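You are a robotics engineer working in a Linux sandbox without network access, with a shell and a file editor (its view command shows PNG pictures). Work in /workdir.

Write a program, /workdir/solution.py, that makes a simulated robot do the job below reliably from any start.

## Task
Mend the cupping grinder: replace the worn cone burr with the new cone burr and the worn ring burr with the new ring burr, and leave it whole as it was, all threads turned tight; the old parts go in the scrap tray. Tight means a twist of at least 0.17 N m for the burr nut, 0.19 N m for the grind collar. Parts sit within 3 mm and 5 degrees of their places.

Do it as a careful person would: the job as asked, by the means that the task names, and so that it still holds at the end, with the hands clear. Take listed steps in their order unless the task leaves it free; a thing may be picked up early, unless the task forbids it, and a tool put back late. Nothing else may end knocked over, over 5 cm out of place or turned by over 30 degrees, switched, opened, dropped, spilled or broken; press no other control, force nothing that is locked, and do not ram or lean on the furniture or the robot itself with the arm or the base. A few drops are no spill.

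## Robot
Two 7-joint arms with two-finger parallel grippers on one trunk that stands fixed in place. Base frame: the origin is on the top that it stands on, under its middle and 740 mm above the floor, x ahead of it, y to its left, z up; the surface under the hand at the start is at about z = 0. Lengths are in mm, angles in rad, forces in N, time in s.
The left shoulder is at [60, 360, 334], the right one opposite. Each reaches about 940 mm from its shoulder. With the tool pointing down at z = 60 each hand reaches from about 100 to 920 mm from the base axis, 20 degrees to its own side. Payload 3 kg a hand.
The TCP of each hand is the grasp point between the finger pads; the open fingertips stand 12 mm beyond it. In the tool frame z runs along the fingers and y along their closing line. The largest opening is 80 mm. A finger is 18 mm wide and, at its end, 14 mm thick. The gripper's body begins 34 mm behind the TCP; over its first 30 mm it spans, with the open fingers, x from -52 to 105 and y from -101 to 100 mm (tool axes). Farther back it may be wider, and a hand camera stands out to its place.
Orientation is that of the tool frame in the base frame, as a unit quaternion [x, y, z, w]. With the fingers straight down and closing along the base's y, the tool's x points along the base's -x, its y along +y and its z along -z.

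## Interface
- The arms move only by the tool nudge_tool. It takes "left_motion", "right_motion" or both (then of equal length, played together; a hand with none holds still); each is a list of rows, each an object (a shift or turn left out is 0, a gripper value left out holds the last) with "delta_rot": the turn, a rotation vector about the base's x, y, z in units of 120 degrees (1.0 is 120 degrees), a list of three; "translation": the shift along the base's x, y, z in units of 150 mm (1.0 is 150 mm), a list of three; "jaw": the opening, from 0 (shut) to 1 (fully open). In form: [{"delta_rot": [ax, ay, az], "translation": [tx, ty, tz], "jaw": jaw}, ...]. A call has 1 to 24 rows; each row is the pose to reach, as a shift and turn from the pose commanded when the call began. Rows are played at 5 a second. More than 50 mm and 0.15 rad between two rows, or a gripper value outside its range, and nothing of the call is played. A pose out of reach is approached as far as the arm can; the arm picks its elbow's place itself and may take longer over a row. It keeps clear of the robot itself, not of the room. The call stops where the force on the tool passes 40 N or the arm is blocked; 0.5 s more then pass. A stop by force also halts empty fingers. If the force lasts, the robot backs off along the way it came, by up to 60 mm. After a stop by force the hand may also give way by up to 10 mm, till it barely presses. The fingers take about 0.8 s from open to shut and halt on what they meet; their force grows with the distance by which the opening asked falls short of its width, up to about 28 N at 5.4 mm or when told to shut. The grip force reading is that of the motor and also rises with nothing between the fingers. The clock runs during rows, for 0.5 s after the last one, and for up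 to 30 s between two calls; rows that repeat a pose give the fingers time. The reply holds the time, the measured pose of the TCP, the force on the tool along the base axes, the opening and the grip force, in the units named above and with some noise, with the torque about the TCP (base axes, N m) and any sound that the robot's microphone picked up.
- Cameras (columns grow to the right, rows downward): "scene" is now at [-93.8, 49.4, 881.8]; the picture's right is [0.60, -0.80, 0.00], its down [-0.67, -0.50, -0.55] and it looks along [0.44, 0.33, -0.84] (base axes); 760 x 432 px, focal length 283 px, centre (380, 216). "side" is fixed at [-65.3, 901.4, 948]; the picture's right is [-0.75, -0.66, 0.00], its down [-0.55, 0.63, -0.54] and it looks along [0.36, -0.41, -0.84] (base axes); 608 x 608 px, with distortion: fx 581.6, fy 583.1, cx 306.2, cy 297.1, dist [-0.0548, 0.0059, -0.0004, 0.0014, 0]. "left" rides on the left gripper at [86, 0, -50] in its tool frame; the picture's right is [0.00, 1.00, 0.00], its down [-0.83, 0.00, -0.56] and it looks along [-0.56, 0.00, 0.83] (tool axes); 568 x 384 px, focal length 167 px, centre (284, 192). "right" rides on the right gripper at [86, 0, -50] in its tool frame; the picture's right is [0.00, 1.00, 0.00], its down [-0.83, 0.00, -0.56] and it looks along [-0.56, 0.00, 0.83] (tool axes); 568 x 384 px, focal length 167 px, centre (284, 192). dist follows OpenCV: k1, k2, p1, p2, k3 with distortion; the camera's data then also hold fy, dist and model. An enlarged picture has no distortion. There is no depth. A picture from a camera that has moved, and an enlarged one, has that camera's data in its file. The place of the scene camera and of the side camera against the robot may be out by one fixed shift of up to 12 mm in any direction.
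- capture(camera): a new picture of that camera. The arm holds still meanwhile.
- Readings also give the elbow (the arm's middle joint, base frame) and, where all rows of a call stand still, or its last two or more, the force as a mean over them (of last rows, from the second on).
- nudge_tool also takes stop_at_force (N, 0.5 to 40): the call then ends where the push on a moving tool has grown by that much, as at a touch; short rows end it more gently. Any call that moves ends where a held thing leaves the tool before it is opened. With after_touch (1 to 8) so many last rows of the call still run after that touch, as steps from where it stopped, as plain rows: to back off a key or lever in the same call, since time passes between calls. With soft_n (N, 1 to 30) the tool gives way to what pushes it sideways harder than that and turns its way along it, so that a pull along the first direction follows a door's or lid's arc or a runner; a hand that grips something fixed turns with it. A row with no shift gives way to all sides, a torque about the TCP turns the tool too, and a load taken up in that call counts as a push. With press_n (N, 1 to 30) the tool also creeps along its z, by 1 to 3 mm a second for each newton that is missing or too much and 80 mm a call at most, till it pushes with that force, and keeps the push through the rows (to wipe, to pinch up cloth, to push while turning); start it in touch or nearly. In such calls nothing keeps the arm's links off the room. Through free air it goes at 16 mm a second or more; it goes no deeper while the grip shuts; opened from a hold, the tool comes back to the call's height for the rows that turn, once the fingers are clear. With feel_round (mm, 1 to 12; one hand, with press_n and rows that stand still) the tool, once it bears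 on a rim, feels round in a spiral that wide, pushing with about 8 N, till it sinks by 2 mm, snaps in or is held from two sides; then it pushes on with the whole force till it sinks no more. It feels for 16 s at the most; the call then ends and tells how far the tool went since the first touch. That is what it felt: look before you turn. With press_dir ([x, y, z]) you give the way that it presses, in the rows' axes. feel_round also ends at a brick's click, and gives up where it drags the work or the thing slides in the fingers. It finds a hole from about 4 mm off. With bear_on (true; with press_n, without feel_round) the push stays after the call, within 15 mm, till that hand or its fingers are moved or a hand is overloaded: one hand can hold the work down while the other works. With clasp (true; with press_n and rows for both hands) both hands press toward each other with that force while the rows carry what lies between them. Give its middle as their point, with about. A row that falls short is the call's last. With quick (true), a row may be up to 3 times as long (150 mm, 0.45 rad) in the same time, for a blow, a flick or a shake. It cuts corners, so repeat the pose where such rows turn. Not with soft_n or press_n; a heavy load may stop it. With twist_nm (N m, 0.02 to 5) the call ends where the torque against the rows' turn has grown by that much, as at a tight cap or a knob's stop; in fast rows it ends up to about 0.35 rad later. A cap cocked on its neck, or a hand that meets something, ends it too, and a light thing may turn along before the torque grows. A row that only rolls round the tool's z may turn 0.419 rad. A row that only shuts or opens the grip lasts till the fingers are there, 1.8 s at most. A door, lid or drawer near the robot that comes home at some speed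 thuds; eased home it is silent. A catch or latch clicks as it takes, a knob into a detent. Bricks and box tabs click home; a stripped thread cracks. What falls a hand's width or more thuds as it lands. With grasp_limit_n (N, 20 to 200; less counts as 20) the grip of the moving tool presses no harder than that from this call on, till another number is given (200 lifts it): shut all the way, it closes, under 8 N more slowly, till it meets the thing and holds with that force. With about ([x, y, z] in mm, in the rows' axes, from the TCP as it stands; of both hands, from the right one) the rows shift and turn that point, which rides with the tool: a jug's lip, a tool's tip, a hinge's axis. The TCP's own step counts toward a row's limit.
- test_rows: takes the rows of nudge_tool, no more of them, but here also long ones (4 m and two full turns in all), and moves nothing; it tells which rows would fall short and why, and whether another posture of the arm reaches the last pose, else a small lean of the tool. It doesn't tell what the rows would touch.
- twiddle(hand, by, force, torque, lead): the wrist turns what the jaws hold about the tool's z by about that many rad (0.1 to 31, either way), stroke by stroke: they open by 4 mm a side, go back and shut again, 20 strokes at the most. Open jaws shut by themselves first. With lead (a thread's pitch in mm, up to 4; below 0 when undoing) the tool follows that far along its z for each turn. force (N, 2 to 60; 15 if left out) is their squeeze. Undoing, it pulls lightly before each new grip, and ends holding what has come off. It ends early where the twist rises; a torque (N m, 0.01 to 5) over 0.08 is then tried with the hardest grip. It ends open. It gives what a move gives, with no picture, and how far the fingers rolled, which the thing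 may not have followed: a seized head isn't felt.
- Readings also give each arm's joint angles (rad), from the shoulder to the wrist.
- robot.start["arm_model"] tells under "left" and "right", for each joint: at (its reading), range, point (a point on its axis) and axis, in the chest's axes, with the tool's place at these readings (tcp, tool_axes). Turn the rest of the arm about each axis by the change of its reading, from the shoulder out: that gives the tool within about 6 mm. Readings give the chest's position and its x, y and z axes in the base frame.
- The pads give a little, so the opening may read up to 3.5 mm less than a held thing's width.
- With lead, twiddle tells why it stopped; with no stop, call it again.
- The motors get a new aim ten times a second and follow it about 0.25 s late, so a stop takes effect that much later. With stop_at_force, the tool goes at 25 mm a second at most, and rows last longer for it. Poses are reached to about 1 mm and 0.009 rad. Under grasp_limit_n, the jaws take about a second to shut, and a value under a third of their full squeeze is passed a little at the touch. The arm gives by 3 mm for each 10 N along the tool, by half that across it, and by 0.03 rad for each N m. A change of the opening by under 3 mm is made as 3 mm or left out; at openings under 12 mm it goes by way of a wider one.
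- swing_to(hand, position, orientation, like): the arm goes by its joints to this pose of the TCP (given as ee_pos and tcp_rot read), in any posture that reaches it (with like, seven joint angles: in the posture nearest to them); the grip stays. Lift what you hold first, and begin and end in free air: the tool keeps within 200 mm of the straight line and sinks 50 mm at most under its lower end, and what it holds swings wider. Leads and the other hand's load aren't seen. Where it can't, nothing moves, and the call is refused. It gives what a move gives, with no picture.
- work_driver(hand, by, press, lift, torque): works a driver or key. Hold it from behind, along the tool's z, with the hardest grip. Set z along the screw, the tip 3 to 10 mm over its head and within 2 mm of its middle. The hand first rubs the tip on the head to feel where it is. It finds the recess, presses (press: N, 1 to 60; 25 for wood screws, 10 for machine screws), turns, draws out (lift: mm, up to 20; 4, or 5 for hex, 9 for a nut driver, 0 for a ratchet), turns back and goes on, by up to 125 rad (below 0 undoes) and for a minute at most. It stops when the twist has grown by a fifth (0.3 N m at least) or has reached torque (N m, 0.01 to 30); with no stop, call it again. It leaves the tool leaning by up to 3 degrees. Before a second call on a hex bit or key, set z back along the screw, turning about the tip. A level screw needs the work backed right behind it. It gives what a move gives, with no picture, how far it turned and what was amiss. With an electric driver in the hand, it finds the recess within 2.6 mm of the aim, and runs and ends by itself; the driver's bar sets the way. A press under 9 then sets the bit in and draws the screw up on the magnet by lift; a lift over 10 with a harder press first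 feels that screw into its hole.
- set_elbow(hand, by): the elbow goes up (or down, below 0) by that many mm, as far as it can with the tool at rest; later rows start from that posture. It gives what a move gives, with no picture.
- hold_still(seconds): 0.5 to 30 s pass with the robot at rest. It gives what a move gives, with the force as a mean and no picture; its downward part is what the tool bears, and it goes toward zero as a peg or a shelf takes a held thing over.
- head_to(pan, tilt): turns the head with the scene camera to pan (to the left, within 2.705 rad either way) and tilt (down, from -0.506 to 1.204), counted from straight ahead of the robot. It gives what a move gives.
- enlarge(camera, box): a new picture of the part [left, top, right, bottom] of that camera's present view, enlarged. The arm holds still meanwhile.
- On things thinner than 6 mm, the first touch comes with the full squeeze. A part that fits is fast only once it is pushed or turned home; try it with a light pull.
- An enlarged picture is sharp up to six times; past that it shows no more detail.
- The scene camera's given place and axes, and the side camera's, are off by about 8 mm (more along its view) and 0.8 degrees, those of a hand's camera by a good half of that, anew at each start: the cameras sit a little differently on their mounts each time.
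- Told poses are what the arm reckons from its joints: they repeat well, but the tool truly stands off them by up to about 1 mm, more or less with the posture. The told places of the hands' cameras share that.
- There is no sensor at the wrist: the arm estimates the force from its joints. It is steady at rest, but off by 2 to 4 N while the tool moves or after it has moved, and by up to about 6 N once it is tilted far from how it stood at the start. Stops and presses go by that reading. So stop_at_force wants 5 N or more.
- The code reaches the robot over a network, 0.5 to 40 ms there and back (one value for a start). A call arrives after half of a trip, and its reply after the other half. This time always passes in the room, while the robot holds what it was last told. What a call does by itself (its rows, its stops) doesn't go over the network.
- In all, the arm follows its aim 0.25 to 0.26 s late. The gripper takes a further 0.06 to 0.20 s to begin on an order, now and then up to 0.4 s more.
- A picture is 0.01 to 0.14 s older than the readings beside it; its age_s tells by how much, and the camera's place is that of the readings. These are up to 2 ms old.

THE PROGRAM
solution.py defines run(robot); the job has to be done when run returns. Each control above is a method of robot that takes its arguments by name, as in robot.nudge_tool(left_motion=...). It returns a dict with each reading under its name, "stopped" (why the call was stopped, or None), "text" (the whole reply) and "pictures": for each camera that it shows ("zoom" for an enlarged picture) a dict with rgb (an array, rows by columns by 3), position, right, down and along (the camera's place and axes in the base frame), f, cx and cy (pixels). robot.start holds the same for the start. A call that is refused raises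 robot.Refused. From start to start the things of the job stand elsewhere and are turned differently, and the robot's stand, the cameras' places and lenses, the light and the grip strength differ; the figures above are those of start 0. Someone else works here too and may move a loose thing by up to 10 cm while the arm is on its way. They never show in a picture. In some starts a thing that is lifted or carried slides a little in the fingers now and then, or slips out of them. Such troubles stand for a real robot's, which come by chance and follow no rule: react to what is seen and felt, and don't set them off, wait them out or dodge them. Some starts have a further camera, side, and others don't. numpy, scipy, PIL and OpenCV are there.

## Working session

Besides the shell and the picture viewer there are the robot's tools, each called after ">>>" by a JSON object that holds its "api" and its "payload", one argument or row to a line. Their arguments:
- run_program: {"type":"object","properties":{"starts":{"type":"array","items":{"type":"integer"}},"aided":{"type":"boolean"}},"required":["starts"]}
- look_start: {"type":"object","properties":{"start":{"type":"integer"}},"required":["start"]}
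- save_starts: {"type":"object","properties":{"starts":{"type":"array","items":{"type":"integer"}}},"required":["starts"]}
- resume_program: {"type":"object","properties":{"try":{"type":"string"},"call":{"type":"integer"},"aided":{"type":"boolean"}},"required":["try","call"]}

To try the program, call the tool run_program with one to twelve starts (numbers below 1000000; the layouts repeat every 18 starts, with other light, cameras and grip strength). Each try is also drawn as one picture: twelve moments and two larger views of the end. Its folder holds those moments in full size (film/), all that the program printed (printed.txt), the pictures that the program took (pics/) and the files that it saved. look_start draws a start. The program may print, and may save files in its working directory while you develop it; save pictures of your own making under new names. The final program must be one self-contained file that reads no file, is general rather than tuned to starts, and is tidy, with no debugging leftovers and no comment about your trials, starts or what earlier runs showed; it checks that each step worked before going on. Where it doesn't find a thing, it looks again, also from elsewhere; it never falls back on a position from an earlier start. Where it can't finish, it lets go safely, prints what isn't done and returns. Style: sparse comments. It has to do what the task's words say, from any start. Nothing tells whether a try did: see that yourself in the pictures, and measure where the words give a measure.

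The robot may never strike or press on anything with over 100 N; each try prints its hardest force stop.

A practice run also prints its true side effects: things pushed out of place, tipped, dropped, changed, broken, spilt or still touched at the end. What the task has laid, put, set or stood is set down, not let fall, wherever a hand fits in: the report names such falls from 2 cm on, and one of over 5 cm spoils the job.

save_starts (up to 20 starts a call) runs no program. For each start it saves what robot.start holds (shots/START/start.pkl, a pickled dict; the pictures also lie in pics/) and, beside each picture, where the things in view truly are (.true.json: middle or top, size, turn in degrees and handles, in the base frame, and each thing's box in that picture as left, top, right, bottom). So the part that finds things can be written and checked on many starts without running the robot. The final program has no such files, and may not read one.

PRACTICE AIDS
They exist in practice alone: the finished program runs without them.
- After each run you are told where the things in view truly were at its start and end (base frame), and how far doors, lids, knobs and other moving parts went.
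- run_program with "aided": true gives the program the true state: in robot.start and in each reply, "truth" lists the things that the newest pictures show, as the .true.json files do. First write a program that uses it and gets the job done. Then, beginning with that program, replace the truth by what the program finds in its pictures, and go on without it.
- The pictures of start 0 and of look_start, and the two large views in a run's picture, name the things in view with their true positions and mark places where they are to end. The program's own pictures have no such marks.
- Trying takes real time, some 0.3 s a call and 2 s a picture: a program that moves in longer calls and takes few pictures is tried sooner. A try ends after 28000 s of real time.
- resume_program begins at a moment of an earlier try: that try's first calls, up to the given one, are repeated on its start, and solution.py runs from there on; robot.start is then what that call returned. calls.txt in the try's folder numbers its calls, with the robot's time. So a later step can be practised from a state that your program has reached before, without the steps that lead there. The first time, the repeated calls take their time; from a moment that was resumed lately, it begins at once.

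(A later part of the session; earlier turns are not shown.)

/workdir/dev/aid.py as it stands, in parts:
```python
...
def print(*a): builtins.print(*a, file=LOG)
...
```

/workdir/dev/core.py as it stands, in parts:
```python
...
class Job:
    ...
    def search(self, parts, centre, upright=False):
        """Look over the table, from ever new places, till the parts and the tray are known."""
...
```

```bash
cd /workdir/runs; for d in 031*; do echo -n "$d: "; awk '/^tighten_collar/{c=1;next} /^install/{c=0} c' $d/log.txt | python3 -c "
import sys,re
L=[l for l in sys.stdin if ' #' in l[:4]]
out=[];fm=0
for a,b in zip(L,L[1:]):
    if re.search(r'rz=-0\.(15|50)',a) and 'jaw=72' in b:
        t=lambda l:float(re.search(r'Tz=(\S+)',l)[1]); F=[float(x) for x in re.search(r'F=\[([^]]*)',a)[1].split()]
        out.append('%.2f'%(t(a)-t(b))); fm=max(fm,max(map(abs,F)))
print(len(out),' '.join(out[-7:]),'Fmax',fm, re.search(r'g=\d+',L[0])[0])"; done; grep -c REFUSED 031*/log.txt | tr '\n' ' '
```

```text
031_start100: 6 0.03 0.04 0.11 -0.03 0.32 0.28 Fmax 4.1 g=27
031_start102: 6 0.05 0.09 0.04 0.01 0.30 0.39 Fmax 4.9 g=29
031_start103: 8 -0.01 0.02 0.01 0.29 0.24 0.95 0.58 Fmax 3.5 g=26
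031_start104: 6 0.03 0.02 -0.01 -0.04 0.67 0.78 Fmax 5.1 g=25
031_start105: 8 0.03 0.04 0.03 0.50 0.24 0.56 0.37 Fmax 5.4 g=24
031_start106: 6 0.03 0.02 0.01 -0.02 0.32 0.68 Fmax 4.0 g=35
031_start107: 6 0.00 -0.02 0.02 0.00 0.29 0.63 Fmax 5.3 g=32
031_start121: 6 0.04 -0.03 0.02 0.00 0.33 0.29 Fmax 6.1 g=35
031_start94: 6 0.02 0.03 -0.06 -0.23 0.50 1.15 Fmax 3.8 g=45
031_start96: 6 0.01 -0.02 0.04 0.03 0.34 0.73 Fmax 5.2 g=26
031_start98: 6 0.03 0.01 -0.04 -0.03 0.55 0.32 Fmax 8.2 g=25
031_start99: 6 -0.01 0.01 0.01 -0.04 0.35 0.31 Fmax 4.1 g=40
031_start100/log.txt:4 031_start102/log.txt:1 031_start103/log.txt:4 031_start104/log.txt:4 031_start105/log.txt:3 031_start106/log.txt:5 031_start107/log.txt:2 031_start121/log.txt:3 031_start94/log.txt:0 031_start96/log.txt:2 031_start98/log.txt:1 031_start99/log.txt:2 
```

```bash
cd /workdir; ls; ls src dev runs | head -120; wc -l src/*
```

```text
__pycache__
dev
old
pics
runs
shots
solution.py
src
start0
dev:
aid.py
build.sh
core.py
e1.py
e2.py
e3.py
e4.py
e5.py
e6.py
e7.py
e8.py
e9.py
fake.py
fk.sh
kin.py
m7.npy
mk.sh
mont.py
mounts.pkl
off.py
pp.sh
recs.py
res.py
smoke.py
sub.py
t_ba.py
t_base.py
t_block.py
t_cal.py
t_close.py
t_clut.py
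t_cost.py
t_dbg.py
t_dbg2.py
t_dbg3.py
t_dim.py
t_facts.py
t_fore.py
t_fore2.py
t_held.py
t_held2.py
t_hop.py
t_hop2.py
t_keep.py
t_kin.py
t_leaf.py
t_look.py
t_lug.py
t_lug2.py
t_lug3.py
t_lug4.py
t_lug5.py
t_lying.py
t_m2.py
t_mast.py
t_noise.py
t_nut.py
t_prof.py
t_re.py
t_room.py
t_room2.py
t_room3.py
t_scene.py
t_show.py
t_show2.py
t_sup.py
t_sup2.py
t_tray.py
t_v1.py
t_wall.py
t_wide.py
v0.py
xlib.py

runs:
002_start7
003_start7
004_start7
006_start7
007_start7
008_start7
009_start7
010_start7
011_start11
011_start13
011_start16
011_start4
012_start10
012_start6
012_start9
013_start19
013_start22
013_start25
013_start26
013_start29
013_start34
014_start19
014_start22
014_start25
014_start26
014_start29
014_start34
015_start19
015_start22
015_start25
015_start26
015_start29
015_start34
016_start19
017_start19
018_start36
018_start38
018_start40
018_start41
018_start42
018_start44
018_start47
018_start49
018_start50
   95 src/a_head.py
  142 src/b_parts.py
  296 src/c_vision.py
  116 src/d_kin.py
  252 src/e_arm.py
  166 src/f_room.py
  552 src/g_job.py
 1619 total
```

```bash
cd /workdir; cat src/a_head.py src/b_parts.py src/f_room.py
```

```text
"""Replace both burrs of the cupping grinder.

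The grinder is taken apart from the top, the worn burrs go to the scrap tray and the
parts are fitted in the order of the leaflet. All parts are round, so each is found
by matching its outline in the pictures. Lengths are in mm, angles in rad.
"""
import copy
from contextlib import suppress
from dataclasses import dataclass, field
from functools import partial
from itertools import islice, product
from operator import itemgetter

import cv2
import numpy as np
from scipy.ndimage import gaussian_filter1d
from scipy.optimize import least_squares
from scipy.sparse.csgraph import dijkstra
from scipy.spatial import KDTree
from scipy.spatial.transform import Rotation

TURN = 2 * np.pi
UP = np.array([0.0, 0.0, 1.0])


class Trouble(Exception):
    """A step did not work."""


class OutOfReach(Trouble):
    """The arm cannot get there."""


# ---------------------------------------------------------------- geometry

def norm(v):
    return np.linalg.norm(v, axis=-1)


def unit(v):
    return v / np.maximum(norm(v), 1e-12)[..., None]


def dot(a, b):
    return (a * b).sum(-1)


def wrap(angle, period=TURN):
    return (angle + period / 2) % period - period / 2


def spin(axis, angle):
    return Rotation.from_rotvec(np.asarray(angle, float)[..., None] * axis).as_matrix()


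def turn_of(rot):
    return Rotation.from_matrix(rot).as_rotvec()


def swivel(u, v):
    """The smallest rotation that takes direction u to v."""
    return Rotation.align_vectors(v, u)[0].as_matrix()


def angle_between(u, v):
    return np.arccos(np.clip(dot(u, v), -1, 1))


def angle_about(w, u, v):
    return np.arctan2(dot(np.cross(u, v), w), dot(u, v) - dot(u, w) * dot(v, w))


def heading(angle):
    angle = np.asarray(angle, float)
    return np.stack([np.cos(angle), np.sin(angle), 0 * angle], -1)


def at_height(point, z):
    return np.array([point[0], point[1], z], float)


def grid(centre, radius, step):
    ticks = np.arange(-(radius // step), radius // step + 1) * step
    return centre + np.stack(np.meshgrid(ticks, ticks, [0.0], indexing="ij"), -1)[:, :, 0]


def tool_down(yaw, lean=0.0):
    """Tool frame with the fingers down, leaning about their closing line."""
    return spin(UP, yaw) @ np.diag([-1.0, 1.0, -1.0]) @ spin(np.array([0.0, 1.0, 0.0]), lean)


def yaw_of(rot):
    return np.arctan2(-rot[0, 1], rot[1, 1])


# ---------------------------------------------------------------- parts

# Least and most (brightness, red over green, green over blue) against the camera's usual colour.
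TINTS = {"steel": ((0.33, 0.80, 0.70), (9.0, 1.17, 1.25)), "rust": ((0.10, 1.13, 1.04), (0.95, 1.65, 1.55)),
         "brass": ((0.22, 1.08, 1.55), (9.0, 1.55, 9.00)), "black": ((0.00, 0.85, 0.80), (0.45, 1.17, 1.22)),
         "dark": ((0.00, 0.93, 0.82), (0.7, 1.45, 1.40)), "amber": ((0.22, 1.01, 0.97), (1.20, 1.50, 1.50))}


@dataclass(eq=False)
class Part:
    name: str
    colour: str
    profile: list       # section through the part as (radius, height), anticlockwise
    rims: list          # circles that show as edges, the plainest first
    rests: tuple        # tilts at which it lies still
    seat: float         # height of its foot on the finished grinder
    entry: float        # height of its foot where it meets what it fits onto
    grip: float         # height of the TCP over its foot
    width: float        # between the fingers
    wall: float = 0.0   # radius of the wall to pinch, if too wide for the jaws
    pitch: float = 0.0
    turns: float = 0.0  # from the thread's start to its seat, at the least
    lugs: bool = False
    twofaced: bool = False  # looks the same either way up
    plain: float = 0.52  # share of its outline that must show for it to count as found

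    def __post_init__(self):
        self.section = np.array(self.profile, float)
        self.radius, self.height = self.section.max(0)
        self.face, self.sole = self.rims[0][1], self.section[1, 0]
        self.size = np.hypot(self.radius, self.height / 2)
        self.worn = self.colour == "rust"
        self.body = np.zeros((int(self.height * 10) + 12, int(self.radius * 10) + 12), np.uint8)
        cv2.fillPoly(self.body, [np.round(self.section * 10 + [0, 5]).astype(np.int32)], 1)
        self.body = cv2.erode(self.body, np.ones((5, 5), np.uint8))

    def contains(self, points):
        row = np.clip(points[..., 2] * 10 + 5.5, 0, self.body.shape[0] - 1).astype(int)
        col = np.clip(norm(points[..., :2]) * 10 + 0.5, 0, self.body.shape[1] - 1).astype(int)
        return self.body[row, col] > 0

    def extent(self, tilt):
        """How far it reaches from its foot along a line at that angle to its axis."""
        return (self.section @ [abs(np.sin(tilt)), np.cos(tilt)]).max()

    def middle(self, pose):
        return pose.foot + pose.axis * self.height / 2

    def under(self, pose):
        """The point of the floor that it rests on, under its middle."""
        return at_height(self.middle(pose), pose.foot[2] - self.extent(np.pi - pose.tilt))

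    def set_on(self, pose, place):
        return pose.shifted(place - self.under(pose))

    def resting(self, place, tilts):
        """The poses in which it may lie at place."""
        return [self.set_on(Pose(np.zeros(3), UP * np.cos(tilt) + way * np.sin(tilt), np.cross(UP, way)), place)
                for tilt in tilts for way in heading(np.arange(32 if np.sin(tilt) > 0.01 else 1) * TURN / 32)]

    def facing(self, pose, way):
        """The pose with the top toward way, if the part's looks leave that open."""
        flip = self.twofaced and pose.axis @ way < 0
        return Pose(pose.foot + self.height * pose.axis, -pose.axis, pose.lug) if flip else pose

    def hold(self, pose, rot=None):
        """The point that the pads take it at, its width there and the radius of the wall, if that is pinched."""
        if rot is not None and abs(rot[:, 1] @ pose.axis) > 0.2:
            slant = angle_between(rot[:, 1], pose.axis)
            return self.middle(pose) + max(self.radius - 13, 0) * UP, self.extent(slant) + self.extent(np.pi - slant), 0.0
        height = min(self.grip, self.height - 3)
        if pose.tilt > 2.4:
            return pose.foot + (self.height - height) * pose.axis, 2 * self.sole, 0.0
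        return pose.foot + height * pose.axis, self.width, self.wall


def cone_burr(name, colour):
    return Part(name, colour, [(4.3, 0), (14.4, 0), (14.4, 1.5), (9, 10.7), (9, 22), (4.3, 22)],
                [(9, 22), (4.3, 22), (14.4, 1.5), (9, 10.7), (4.3, 0)], (0, 1.83, np.pi),
                seat=129, entry=162, grip=24.5, width=18)


def ring_burr(name, colour):
    return Part(name, colour, [(16, 0), (22, 0), (22, 22), (16.9, 22), (13, 12)],
                [(22, 22), (16.9, 22), (22, 0.3), (16, 0)], (0, np.pi / 2, np.pi),
                seat=129, entry=165, grip=24.5, width=43.6, lugs=True)


NEW_CONE, WORN_CONE = cone_burr("new cone burr", "steel"), cone_burr("worn cone burr", "rust")
NEW_RING, WORN_RING = ring_burr("new ring burr", "steel"), ring_burr("worn ring burr", "rust")
NUT = Part("burr nut", "brass", [(4.3, 0), (10.6, 0), (11.1, 0.6), (11.1, 13.4), (10.6, 14), (4.3, 14)],
           [(10.6, 14), (4.3, 14), (10.6, 0), (4.3, 0)], (0, np.pi / 2, np.pi),
           seat=151, entry=162, grip=13.5, width=22, pitch=1.25, turns=5.9, twofaced=True, plain=0.6)
COLLAR = Part("grind collar", "black", [(25, 0), (28.9, 0), (28.9, 41), (21.8, 41), (20.4, 39.3), (20.4, 28), (25, 28)],
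              [(28.65, 41), (21.8, 41), (20.4, 39.3), (28.9, 0), (25, 0)], (0, np.pi / 2, np.pi),
              seat=123, entry=165, grip=33, width=58, pitch=2.0, turns=2.9, plain=0.48)
HOPPER = Part("bean hopper", "amber",
              [(16.5, 0), (19.5, 0), (19.5, 28), (45, 57.5), (45, 84.3), (42, 84.3), (42, 57.5), (16.5, 28.5)],
              [(45, 84.3), (42, 84.3), (45, 57.5), (16.5, 28.5), (19.5, 0)], (0, 1.15, np.pi),
              seat=154, entry=165, grip=77, width=3, wall=43.5, plain=0.42)
LID = Part("hopper lid", "dark", [(0, 0), (40.5, 0), (40.5, 7), (46, 7), (46, 10), (11.1, 12.4), (11.1, 26.3), (9.8, 28), (0, 28)],
           [(45.9, 10), (11.1, 12.4), (11.1, 26.3), (45.8, 7)], (0,),
           seat=231, entry=238, grip=25.5, width=22, plain=0.6)

TAKE_OFF = (LID, HOPPER, COLLAR, WORN_RING, NUT, WORN_CONE)
PUT_ON = (NEW_CONE, NUT, NEW_RING, COLLAR, HOPPER, LID)
LUG_EDGES = np.array([[(25.1, 3.75, 9.5), (25.1, -3.75, 9.5)]]
                     + [[(25.1, side, 9.5), end] for side in (3.75, -3.75) for end in ((21.9, side, 9.5), (25.1, side, 3.5))])
TRAY_SIZE, TRAY_FLOOR, TRAY_RIM = np.array([124.0, 94.0]), 4.0, 22.0
LEAFLET_WIDTH, LEAFLET_HEIGHT, LEAFLET_LEAN = 420.0, 297.0, 0.47


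@dataclass
class Pose:
    """Where a part is: the middle of its foot, its axis and, for a ring burr, its lugs' line."""
    foot: np.ndarray
    axis: np.ndarray = field(default_factory=UP.copy)
    lug: np.ndarray = field(default_factory=lambda: heading(0.0))

    def moved(self, rot, shift):
        return Pose(rot @ self.foot + shift, rot @ self.axis, rot @ self.lug)

    def shifted(self, shift):
        return Pose(self.foot + shift, self.axis, self.lug)

    @property
    def frame(self):
        side = np.cross(self.axis, self.lug)
        side = unit(side if norm(side) > 0.1 else np.cross(self.axis, UP))
        return np.column_stack([np.cross(side, self.axis), side, self.axis])

    @property
    def tilt(self):
        return angle_between(self.axis, UP)

    @property
    def askew(self):
        return np.sin(self.tilt) > 0.14

    @property
    def on_grinder(self):
        return self.foot[2] > 100
# ---------------------------------------------------------------- the room

BENCH = 390, 460    # from the grinder to the wall or the near edge, and to the left end
SIDE_WALL = solid((0, -1060, 1000), (2000, 200, 1000))
MAST = [column((0, 0), 53, 70), solid((0, 0, 85), (74, 27, 21)), solid((-90, 0, 890), ball=120),
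        solid((-50, 0, 490), (0, 0, 390), spin(heading(np.pi / 2), -0.115), disc=35)]


class Room:
    """The robot with its latest readings, and what is known of the things round it."""

    def __init__(self, robot):
        self.robot, self.readings = robot, dict(robot.start)
        self.arms = [Arm(self, name) for name in ("left", "right")]
        self.active = None
        self.rng = np.random.default_rng(0)
        self.axis = self.leaflet = self.tray = self.slots = None
        self.poses = {}     # of the parts that stand somewhere
        self.clutter = None

    def call(self, control, **arguments):
        try:
            reply = getattr(self.robot, control)(**arguments)
        except self.robot.Refused as refusal:
            raise OutOfReach(f"{control} was refused: {refusal}") from refusal
        self.readings.update(reply)
        return reply

    def enlarge(self, name, camera, point, radius):
        half = np.clip(radius * camera.scale(point) / camera.size[1], 1 / 12, 0.5) * camera.size
        middle = np.clip(camera.project(point) + 0.5, half, camera.size - half)
        box = np.clip([middle - half, middle + half], 0, camera.size)
        return self.call("enlarge", camera=name, box=box.ravel().tolist())["pictures"]["zoom"]

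    def other(self, arm):
        return next(each for each in self.arms if each is not arm)

    def use(self, arm):
        if self.active not in (None, arm):
            self.active.park()
        self.active = arm

    def seat(self, part):
        return Pose(at_height(self.axis, part.seat), UP, heading(0.0) if self.slots is None else self.slots)

    def in_tray(self, place):
        return bool(self.tray) and (abs((place - self.tray.foot) @ self.tray.frame) < [*TRAY_SIZE / 2, 10]).all()

    def settled(self, part, pose):
        """The seen pose without the small errors in tilt and height that its support rules out."""
        if pose.tilt < 0.07:
            pose = Pose(pose.foot + part.face * (pose.axis - UP), UP, pose.lug)
        under = part.under(pose)
        floor = part.seat if pose.on_grinder else TRAY_FLOOR * self.in_tray(under)
        if abs(under[2] - floor) > 3.5 or pose.on_grinder and pose.askew:
            return pose
        if pose.on_grinder and self.slots is not None:
            pose = Pose(pose.foot, pose.axis, self.slots)
        return part.set_on(pose, at_height(under, floor))

    def on_thread(self, part, pose):
        return part.pitch and pose.on_grinder and not pose.askew and norm(pose.foot - self.seat(part).foot) < 20

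    def things(self, at_grinder=False, apart=None):
        """Solids for all that stands on the table, but for what the hand is to work at."""
        if self.axis is None:
            return [solid((660, 0, 150), (450, 1000, 150))]
        solids = [solid(self.axis, (0, 0, 102), disc=37, ball=14), solid(self.axis, (72, 58, 10)),
                  solid(self.axis + [-65, 0, 65], (25, 16, 35))]
        if not at_grinder:
            solids.append(column(self.axis, 25, 163))
        for part, pose in self.poses.items():
            if part is not apart and not (at_grinder and pose.on_grinder):
                solids.append(solid(part.middle(pose), (0, 0, part.height / 2), pose.frame, part.radius))
        if self.tray:
            middle, frame = self.tray.foot, self.tray.frame
            for wall in np.array([(1, 0), (-1, 0), (0, 1), (0, -1)]):
                solids.append(solid(middle + frame @ [*(wall * (TRAY_SIZE / 2 - 2)), TRAY_RIM / 2],
                                    [*np.where(wall, 2, TRAY_SIZE / 2), TRAY_RIM / 2], frame))
        front, back = self.leaflet or (self.axis + [85, 0, 0], heading(0.0))
        frame = Pose(front, UP, back).frame @ spin(heading(np.pi / 2), LEAFLET_LEAN)
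        solids.append(solid(front + frame @ [90, 0, LEAFLET_HEIGHT / 2],
                            (90, LEAFLET_WIDTH / (2 if self.leaflet else 1), LEAFLET_HEIGHT / 2), frame))
        return solids + [solid(self.axis + [BENCH[0] + 180, 0, 1000], (200, 2000, 1000))]

    def obstacles(self, arm, at_grinder=False, apart=None):
        """Solids for all that the arm may hit; the other arm counts as parked if it is the one at work."""
        other = self.other(arm)
        links = other.links(other.parked if other is self.active else other.joints, 24)
        return [SIDE_WALL, *MAST, *other.stand, column(other.base, 107, 270, 80), *links, *self.things(at_grinder, apart)]

    def furniture(self):
        return [*MAST, *self.arms[0].stand, *self.arms[1].stand, *self.things()]

    def cells(self, centre, radius, step):
        """Free points of the table round centre, nearest first."""
        cells = grid(at_height(centre, 0), radius, step).reshape(-1, 3)
        cells = cells[np.argsort(norm(cells - centre))]
        free = distances(cells + 12 * UP, self.furniture()) > 2
        ahead, left, _ = (cells - self.axis).T
        return cells[free & (norm((cells - centre)[:, :2]) < radius) & (abs(ahead) < BENCH[0]) & (left < BENCH[1])]

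    def in_sight(self, camera, cells, solids):
        """Which cells the camera sees from not too far aside, with nothing in between."""
        good = camera.shows(cells, 15) & (angle_between(unit(camera.eye - cells), UP) < 0.8)
        rays = cells[good, None] + np.linspace(0.08, 1, 20)[:, None] * (camera.eye - cells[good])[:, None]
        good[good] = distances(rays, solids).min(1, initial=np.inf) > 6
        return good

    def oversee(self, cells):
        """Take a hand to another place, where its camera sees the first of the cells and many others."""
        eye = self.active.camera.eye
        for arm in (self.active, self.other(self.active)):
            options, solids = [], self.obstacles(arm) + arm.stand
            for yaw, ahead in product(np.arange(8) * TURN / 8 + self.rng.uniform(0, TURN), (-70, 40, 160)):
                position, rot = at_height(cells[0] - ahead * heading(yaw), 360), tool_down(yaw)
                camera = arm.lens.moved(rot, position)
                seen = self.in_sight(camera, cells[:150], solids)
                if seen[0] and norm(camera.eye - eye) > 100:
                    options.append((position, rot, -4 * seen.mean()))
            with suppress(OutOfReach):
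                arm.travel(options)
                return True
        return False

    def sweep(self, centre, radius):
        """Views that together show the table round centre, each with the points of it that it shows."""
        def seen_now():
            arm = self.active
            return self.in_sight(arm.camera, cells, self.obstacles(arm) + arm.stand + arm.links(arm.joints)[:LINKS])

        cells = self.cells(centre, radius, 30)
        while len(cells):
            seen = seen_now() if self.active.position[2] > 300 else np.zeros(len(cells), bool)
            if not seen[0] and seen.sum() < 12:
                self.oversee(cells)
                seen = seen_now()
                hidden = ~seen & (norm(cells - cells[0]) < 50)
                cells, seen = cells[~hidden], seen[~hidden]
            if seen.any():
                near = seen & (norm(cells - cells[seen][0]) < 230)
                spot = cells[near].mean(0)
                view = self.active.look(spot, 170)
                done = seen & view.shows(cells, 35)
                done[np.flatnonzero(seen)[norm(cells[seen] - spot).argmin()]] = True
                yield view, cells[done]
                cells = cells[~done]

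    def note_clutter(self, view):
        """Keep the points of the table that the view, taken with the arms parked, does not show to be bare."""
        cells = self.cells(self.axis, 520, 10)
        solids = self.things() + [each for arm in self.arms for each in arm.stand + arm.links(arm.parked)]
        self.clutter = KDTree(cells[~self.in_sight(view, cells, solids) | is_rough(view, cells, 7)])

    def free_spot(self, part, arms, shun):
        """A bare place for the part that the arms reach well."""
        spots = self.cells(self.axis, 400, 20)
        solids = self.furniture() + [column(place, 30, 30) for place in shun]
        if self.tray:
            solids.append(column(self.tray.foot, 45, 20))
        gap = np.min([distances(spots + z * UP, solids) for z in (8, 60)] + [self.clutter.query(spots)[0] + 15], 0) - part.radius
        cost = (np.maximum(95 - gap, 0) / 30) ** 2 + np.maximum(35 - gap, 0) + abs(norm(spots - self.axis) - 170 - part.height) / 60
        for arm in self.arms:
            away = norm(spots - arm.base)
            cost += (np.maximum(abs(away - 520) - 170 if arm in arms else 270 - away, 0) / 20) ** 2
        return spots[np.argmin(cost + np.maximum(140 - spots[:, 0], 0) + np.maximum(spots[:, 0] - self.axis[0] - 190, 0))]
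```

```bash
cd /workdir; cat src/d_kin.py src/e_arm.py
```

```text
# ---------------------------------------------------------------- arm model

def two_turns(w1, w2, u, v, sign):
    """Angles a, b with spin(w1, a) spin(w2, b) u = v for square axes; NaN where there are none."""
    a, b = dot(v, w1), dot(u, w2)
    rest = dot(u, u) - a * a - b * b
    mid = np.outer(a, w1) + np.outer(b, w2) + np.outer(sign * np.sqrt(np.where(rest < 0, np.nan, rest)), np.cross(w1, w2))
    return angle_about(w1, mid, v), angle_about(w2, u, mid)


# Balls (x, y, z, radius) that cover the hand and its drive, in the tool frame.
HAND = np.array([(0, y, z, 24) for y in (-80, -48, -16, 16, 48, 80) for z in (-55, -90)]
                + [(-34, 0, -56, 21), (-34, 0, -85, 21), (93, 0, -66, 23), (55, 0, -90, 15), (0, 68, -130, 25), (0, -68, -130, 25),
                   (0, 0, -135, 45), (0, 0, -190, 45), (0, 0, -245, 46)], float)
NEAR, LINKS, BODY = 7, 15, 15 + len(HAND)   # counts of balls up to the elbow, the wrist and the fingers


class Chain:
    def __init__(self, model, chest):
        self.rest = np.array(model["at"], float)
        self.low, self.high = np.array(model["range"], float).T
        self.points = np.array(model["point"], float) + chest
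        self.axes = unit(np.array(model["axis"], float))
        self.tcp = np.array(model["tcp"], float) + chest
        self.tool = Rotation.from_matrix(np.transpose(model["tool_axes"])).as_matrix()
        self.shoulder = self.points[0]
        self.mirror = np.sign(self.axes[0, 2])      # the two arms are mirror images

    def forward(self, q):
        """Joint points, joint axes, TCP and tool frame for an array of postures."""
        q = np.atleast_2d(q)
        rot, shift = np.tile(np.eye(3), (len(q), 1, 1)), np.zeros((len(q), 3))
        points, axes = [], []
        for point, axis, angle in zip(self.points, self.axes, (q - self.rest).T):
            points.append(rot @ point + shift)
            axes.append(rot @ axis)
            rot = rot @ spin(axis, angle)
            shift = points[-1] - rot @ point
        return np.array(points), np.array(axes), rot @ self.tcp + shift, rot @ self.tool

    def inverse(self, position, rot, samples=120):
        """Postures that reach the pose, sampled along the last joint."""
        axes, points = self.axes, self.points
        whole = rot @ self.tool.T
        d7 = np.linspace(self.low[6], self.high[6], samples) - self.rest[6]
        upto6 = whole @ spin(axes[6], -d7)
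        reach = position + whole @ (points[6] - self.tcp) + upto6 @ (points[5] - points[6]) - points[0]
        lower, upper = points[5] - points[3], points[0] - points[3]
        cosine = (lower @ lower + upper @ upper - dot(reach, reach)) / (2 * norm(lower) * norm(upper))
        bend = angle_about(axes[3], lower, upper)
        d4 = bend - np.sign(bend) * np.arccos(np.clip(cosine, -1, 1))
        elbow = spin(axes[3], d4)
        found = []
        for wrist_side in (1, -1):
            d5, d6 = two_turns(axes[4], axes[5], -np.einsum("ni,nij->nj", reach, upto6), upper @ elbow - lower, wrist_side)
            good = np.isfinite(d5) & (abs(cosine) < 1)
            d5, d6 = np.nan_to_num([d5, d6])
            upto3 = upto6 @ (elbow @ spin(axes[4], d5) @ spin(axes[5], d6)).transpose(0, 2, 1)
            for shoulder_side in (1, -1):
                d1, d2 = np.nan_to_num(two_turns(axes[0], axes[1], axes[2], upto3 @ axes[2], shoulder_side))
                third = (spin(axes[0], d1) @ spin(axes[1], d2)).transpose(0, 2, 1) @ upto3
                d3 = angle_about(axes[2], axes[3], third @ axes[3])
                found.append(np.column_stack([d1, d2, d3, d4, d5, d6, d7])[good] + self.rest)
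        middle = (self.low + self.high) / 2
        q = wrap(np.concatenate(found) - middle) + middle
        return q[self.margin(q) > 0.025]

    def margin(self, q):
        return np.minimum(q - self.low, self.high - q).min(-1)

    def nearest(self, position, rot, like):
        q = self.inverse(position, rot, 240)
        return q[(norm(q - like) + 4 * np.maximum(0.15 - self.margin(q), 0)).argmin()] if len(q) else None

    def strain(self, q):
        """How awkward postures are: joints near their ends, the upper arm twisted, the elbow out to the side or low."""
        points = self.forward(q)[0] - self.shoulder
        aside = abs(dot(points[3], unit(np.cross(points[4], UP))))
        return (6 * np.maximum(0.4 - self.margin(q), 0) + (q[:, 2] / 1.4) ** 2
                + (aside / 250) ** 2 + np.maximum(150 - points[3][:, 2], 0) / 100)

    def balls(self, q, extra=np.zeros((0, 4))):
        """Centres (postures x balls x 3) and radii of balls that cover the arm."""
        points, axes, tcp, rot = self.forward(q)
        shoulder, elbow, wrist = points[0], points[3], points[4]
        fore = axes[4] * dot(elbow - wrist, axes[4])[:, None]
        links = ([(shoulder + side * 72 * axes[1], 58) for side in (1, -1)]
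                 + [(shoulder + share * (points[2] - shoulder), 60) for share in (0.3, 0.55, 0.8)]
                 + [(elbow + side * 55 * axes[3], 60) for side in (1, -1)]
                 + [(wrist + share * fore, 58) for share in (0.85, 0.65, 0.5)]
                 + [(wrist + share * fore + 78 * self.mirror * axes[5], 50) for share in (0.4, 0.2, 0.0)]
                 + [(wrist, 52), ((wrist + points[6]) / 2 - 45 * rot[..., 2], 48)])
        tool = np.concatenate([HAND, extra])
        centres = np.concatenate([np.stack([c for c, _ in links], 1), tcp[:, None] + tool[:, :3] @ rot.transpose(0, 2, 1)], 1)
        return centres, np.concatenate([[r for _, r in links], tool[:, 3]])


def solid(middle, half=(0, 0, 0), rot=np.eye(3), disc=0.0, ball=0.0):
    """An obstacle: a box, widened by a disc in its own plane and then by a ball."""
    return np.concatenate([middle, half, np.ravel(rot), [disc, ball]])


def column(place, radius, top, bottom=0.0):
    return solid(at_height(place, (top + bottom) / 2), (0, 0, (top - bottom) / 2), disc=radius)


def distances(points, solids):
    """From each point to the nearest solid."""
    least = np.full(points.shape[:-1], np.inf)
    for each in solids:
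        out = np.maximum(abs((points - each[:3]) @ each[6:15].reshape(3, 3)) - each[3:6], 0)
        flat = np.maximum(np.hypot(out[..., 0], out[..., 1]) - each[15], 0)
        least = np.minimum(least, np.hypot(flat, out[..., 2]) - each[16])
    return least


# ---------------------------------------------------------------- arms

HOVER = 50.0


class Arm:
    def __init__(self, room, name):
        self.room, self.name = room, name
        self.chain = Chain(room.readings["arm_model"][name], np.array(room.readings["chest position"]))
        self.base = at_height(self.chain.shoulder, 0)
        self.stand = [column(self.base, 75, 270), column(self.base, 88, 70), solid(self.base + [-77, 0, 8], (77, 97, 8)),
                      solid(self.base + [-70, 0, 70], (75, 72, 70), ball=10)]
        fold = 0.3 if name == "right" else 0.0
        self.parked = np.array([2.0 * np.sign(self.base[1]) * self.chain.mirror, -0.25 - fold, 0, 1.95 + fold, 0, 1.44, -0.8])
        self.lens = View(room.readings["pictures"][name]).moved(self.rot.T, -self.rot.T @ self.position)
        self.target = self.position, self.rot       # the pose last commanded
        self.mount = self.axis = None               # how its camera sits, and where it has the grinder's axis
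        self.part = self.held = self.width = None   # what the hand holds, its pose in the tool frame and the opening
        self.failed = []                            # poses that were of no use

    def read(self, key):
        return np.array(self.room.readings[f"{self.name}_{key}"], float)

    position = property(lambda self: self.read("ee_pos"))
    rot = property(lambda self: Rotation.from_quat(self.read("tcp_rot")).as_matrix())
    joints = property(lambda self: self.read("joint angles"))
    opening = property(lambda self: float(self.read("opening")))
    twist = property(lambda self: self.read("torque")[2])
    camera = property(lambda self: self.lens.moved(self.rot, self.position))
    carried = property(lambda self: self.held.moved(self.rot, self.position))

    def look(self, point, radius):
        picture = self.room.enlarge(self.name, self.camera, point, radius)
        return View(picture, self.mount, (self.position, self.rot, self.opening), self.lens.ground)

    def grips(self, width):
        return -2.2 - width / 30 < self.opening - width < 7

    def act(self, control, goal, **arguments):
        """Run a control that takes the tool to goal; tells whether it was stopped."""
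        reply = self.room.call(control, **arguments)
        stopped = reply["stopped"] or ""
        astray = stopped or "out of reach" in reply["text"] or "press_n" in arguments
        self.target = (self.position, self.rot) if astray else goal
        if "left the tool" in stopped:
            self.width = np.inf
            raise Trouble(f"something slipped from the {self.name} hand")
        return bool(stopped)

    # ---- short moves

    def play(self, steps, opening=None, **options):
        """Play (shift, turn) steps; tells whether the call was stopped."""
        rows = [{"translation": list(shift / 150), "delta_rot": list(turn * 3 / TURN)} for shift, turn in steps]
        if opening is not None:
            rows = [{**row, "jaw": min(opening / 80, 1.0)} for row in rows]
        (position, rot), (shift, turn) = self.target, steps[-1]
        goal = position + shift, Rotation.from_rotvec(turn).as_matrix() @ rot
        return self.act("nudge_tool", goal, **{f"{self.name}_motion": rows}, **options)

    def move(self, shift, turn=np.zeros(3), step=30, settle=0, **options):
        count = int(np.clip(np.ceil(max(norm(shift) / step, norm(turn) / 0.12)), 1, 24 - settle))
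        shares = np.minimum(np.arange(1, count + settle + 1) / count, 1)
        return self.play([(share * shift, share * turn) for share in shares], **options)

    def stay(self, **options):
        self.move(np.zeros(3), settle=1, **options)

    def roll(self, angle, pitch=0.0, step=0.41, about=None):
        """Turn about the upright through about, rising as a thread of that pitch does."""
        lever = np.zeros(3) if about is None else self.target[0] - about
        angles = np.linspace(0, angle, int(np.clip(np.ceil(abs(angle) / step), 1, 24)) + 1)[1:]
        return self.play([(spin(UP, a) @ lever - lever + UP * pitch * a / TURN, a * UP) for a in angles])

    def roll_left(self, way):
        """How far the wrist can still roll; way is 1 for anticlockwise, -1 for clockwise."""
        q = self.joints
        rising = way * self.chain.forward(q)[1][6, 0, 2] > 0
        return (self.chain.high[6] - q[6] if rising else q[6] - self.chain.low[6]) - 0.3

    def reach(self, position, rot):
        """Go straight to the pose, and once more if the move ends beside it."""
        for _ in range(2):
            if self.move(position - self.target[0], turn_of(rot @ self.target[1].T)):
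                raise Trouble(f"the {self.name} hand met something")
            miss = norm(position - self.position) + 50 * norm(turn_of(rot @ self.rot.T))
            if miss < 2:
                return
            self.target = self.position, self.rot
        if miss > 4:
            raise OutOfReach(f"the {self.name} hand fell short")
        self.target = position, rot

    def feel(self, position, step=2.0):
        """Go to position or till something is touched; tells whether it was."""
        return self.move(position - self.target[0], step=step, stop_at_force=7)

    def let_go(self):
        self.stay(opening=max(self.opening + 9, 21))
        self.part = None
        self.move(-HOVER * self.rot[:, 2], step=15)

    # ---- long moves

    def load(self, opening):
        """Balls that cover the fingers and what they hold, in the tool frame."""
        balls = [(0, side * (opening / 2 + out), z, radius)
                 for side in (1, -1) for out, z, radius in ((6, 0, 10), (14, -20, 14))]
        if self.part:
            balls.append((*self.part.middle(self.held), self.part.size))
        return np.array(balls, float)

    def links(self, q, margin=0.0):
        centres, radii = self.chain.balls(q)
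        return [solid(centre, ball=radius + margin) for centre, radius in zip(centres[0], radii)]

    def clearance(self, q, solids, extra):
        """The gap round each ball of the arm, for each posture."""
        centres, radii = self.chain.balls(q, extra)
        gap = distances(centres, solids)
        gap[:, :BODY] = np.minimum(gap[:, :BODY], centres[:, :BODY, 2])
        gap[:, NEAR:] = np.minimum(gap[:, NEAR:], distances(centres[:, NEAR:], self.stand))
        own = norm(centres[:, LINKS:, None] - centres[:, None, :NEAR]) - radii[:NEAR]
        gap[:, LINKS:] = np.minimum(gap[:, LINKS:], own.min(-1))
        return gap - radii

    def postures(self, options, solids, opening, rise, count):
        """For (position, frame, cost) options: so many of (cost, posture drawn back by rise, option), best first."""
        ranked, fingers = [], self.load(opening)[:4]
        options = [(position, rot, cost + sum(3 for place, frame in self.failed if norm(place - position) < 30
                                              and norm(turn_of(frame @ rot.T)) < 0.28)) for position, rot, cost in options]
        for option in sorted(options, key=lambda each: each[2]):
            position, rot, cost = option
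            if len(ranked) >= count and cost + 0.5 > ranked[count - 1][0]:
                break
            q = self.chain.inverse(position, rot)
            cost = cost + self.chain.strain(q) + 0.15 * norm(q - self.joints)
            if not (cost < (ranked[count - 1][0] if len(ranked) >= count else np.inf)).any():
                continue
            q, cost = q[np.argsort(cost)[:40]], np.sort(cost)[:40]
            gap = self.clearance(q, solids, fingers)
            cost = cost + (np.maximum(1 - gap / 25, 0) ** 3).sum(1) * 2 + np.where(gap.min(1) > 1, 0, np.inf)
            for index in np.argsort(cost)[:min(3, np.isfinite(cost).sum())]:
                above = self.chain.nearest(position - rise * rot[:, 2], rot, q[index])
                if (above is not None and norm(above - q[index]) < 0.8
                        and self.clearance(np.linspace(q[index], above, 4), solids, fingers).min() > 1):
                    ranked.append((cost[index] + self.chain.strain(above[None])[0] / 2, above, option))
                    ranked.sort(key=lambda entry: entry[0])
                    break
        return ranked[:count]

    def waypoints(self, ends):
        """Postures above the two ends of a move and between them."""
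        _, _, places, rots = self.chain.forward(ends)
        nodes = [self.chain.nearest(at_height(place, z), rot, q) for q, place, rot in zip(ends, places, rots)
                 for z in (place[2] + 50, place[2] + 120, 330, 430) if z > place[2]]
        between = np.linspace(*ends, 4)
        for q, place, rot in zip(between, *self.chain.forward(between)[2:]):
            out = unit(at_height(place - self.base, 0))
            nodes += [self.chain.nearest(self.base + far * out + z * UP, tool_down(yaw_of(rot)), q)
                      for far, z in ((340, 400), (450, 400), (400, 520))]
            nodes += [q - lift * np.eye(7)[1] for lift in (0.25, 0.5)]
        return [q for q in nodes if q is not None]

    def route(self, goal, solids, gap, scatter):
        """Postures that lead to goal and keep that gap, or None; scatter adds so many chance ones to choose from."""
        ends, extra = np.array([self.joints, goal]), self.load(self.opening)
        need = np.minimum(self.clearance(ends, solids, extra).min(0) - 2, gap)
        lowest = np.minimum(self.chain.balls(ends, extra)[0][..., 2].min(0) - 5, 110 + gap)

        def free(q):
            return ((self.clearance(q, solids, extra) > need) & (self.chain.balls(q, extra)[0][..., 2] > lowest)).all(1)

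        chance = np.linspace(*ends, scatter) + self.room.rng.normal(0, 0.35, (scatter, 7))
        nodes = np.array([*ends, *(q for q in [*self.waypoints(ends), *chance] if self.chain.margin(q) > 0.025)])
        nodes = nodes[free(nodes)]
        lengths = norm(nodes[:, None] - nodes) + 0.6 + np.maximum(self.chain.forward(nodes)[3][:, 2, 2] + 1, 0) * 20
        passed = set()
        while True:
            total, before = dijkstra(lengths, indices=0, return_predecessors=True)
            if np.isinf(total[1]):
                return None
            path = [1]
            while path[0]:
                path.insert(0, before[path[0]])
            for a, b in set(zip(path, path[1:])) - passed:
                q = np.linspace(nodes[a], nodes[b], int(abs(nodes[a] - nodes[b]).max() / 0.03) + 5)
                if not free(q).all():
                    lengths[a, b] = lengths[b, a] = 0
                    break
                passed.add((a, b))
            else:
                return nodes[path[1:]]

    def swing(self, goal, splits=2):
        """Go by the joints, in pieces that keep the tool near a straight line; what is refused goes by rows."""
        start = self.joints
        _, _, places, rots = self.chain.forward(np.linspace(start, goal, 21))
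        if (norm(places - np.linspace(places[0], places[-1], 21)).max() < 130
                and places[:, 2].min() > places[[0, -1], 2].min() - 30):
            try:
                stopped = self.act("swing_to", (places[-1], rots[-1]), hand=self.name, position=list(places[-1]),
                                   orientation=list(Rotation.from_matrix(rots[-1]).as_quat()), like=list(goal))
            except OutOfReach:
                splits -= 1
            else:
                if stopped:
                    raise Trouble(f"the {self.name} arm met something")
                return
        if splits >= 0:
            self.swing((start + goal) / 2, splits)
            self.swing(goal, splits)
        else:
            self.glide(places, rots)

    def glide(self, places, rots):
        """Take the tool through the poses, leaving out what can be."""
        rows = max(norm(np.diff(places, axis=0)).max() / 40, norm(turn_of(rots[1:] @ rots[:-1].transpose(0, 2, 1))).max() / 0.12)
        picked = sorted(range(len(places) - 1, 0, -int(np.clip(1 / rows, 1, 10))))
        if self.play([(places[k] - places[0], turn_of(rots[k] @ rots[0].T)) for k in picked]):
            raise Trouble(f"the {self.name} hand met something")
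        if norm(self.position - places[-1]) > 15:
            raise OutOfReach(f"the {self.name} hand fell short")

    def follow(self, goal):
        for gap, scatter in ((20, 0), (10, 20), (4, 60)):
            path = self.route(goal, self.room.obstacles(self), gap, scatter)
            if path is not None:
                for q in path:
                    self.swing(q)
                return
        raise OutOfReach(f"the {self.name} arm has no way there")

    def travel(self, options, rise=0.0, opening=None, at_grinder=False, apart=None):
        """Go to rise short of the best of the options, with the other arm out of the way, and give that option."""
        opening = self.opening if opening is None else opening
        for _, q, option in self.postures(options, self.room.obstacles(self, at_grinder, apart), opening, rise, 4):
            self.room.use(self)
            with suppress(OutOfReach):
                self.follow(q)
                return option
            self.failed.append(option[:2])
        raise OutOfReach(f"the {self.name} arm cannot get there")

    def hover(self, position, yaw):
        """Go to position with the tool about upright and about at that yaw."""
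        self.travel([(position, tool_down(yaw + aside, lean), abs(aside) + 9 * abs(lean))
                     for aside in (0, 0.4, -0.4) for lean in (0, 0.35, -0.35)])

    def park(self):
        if abs(self.joints - self.parked).max() > 0.05:
            self.follow(self.parked)
```

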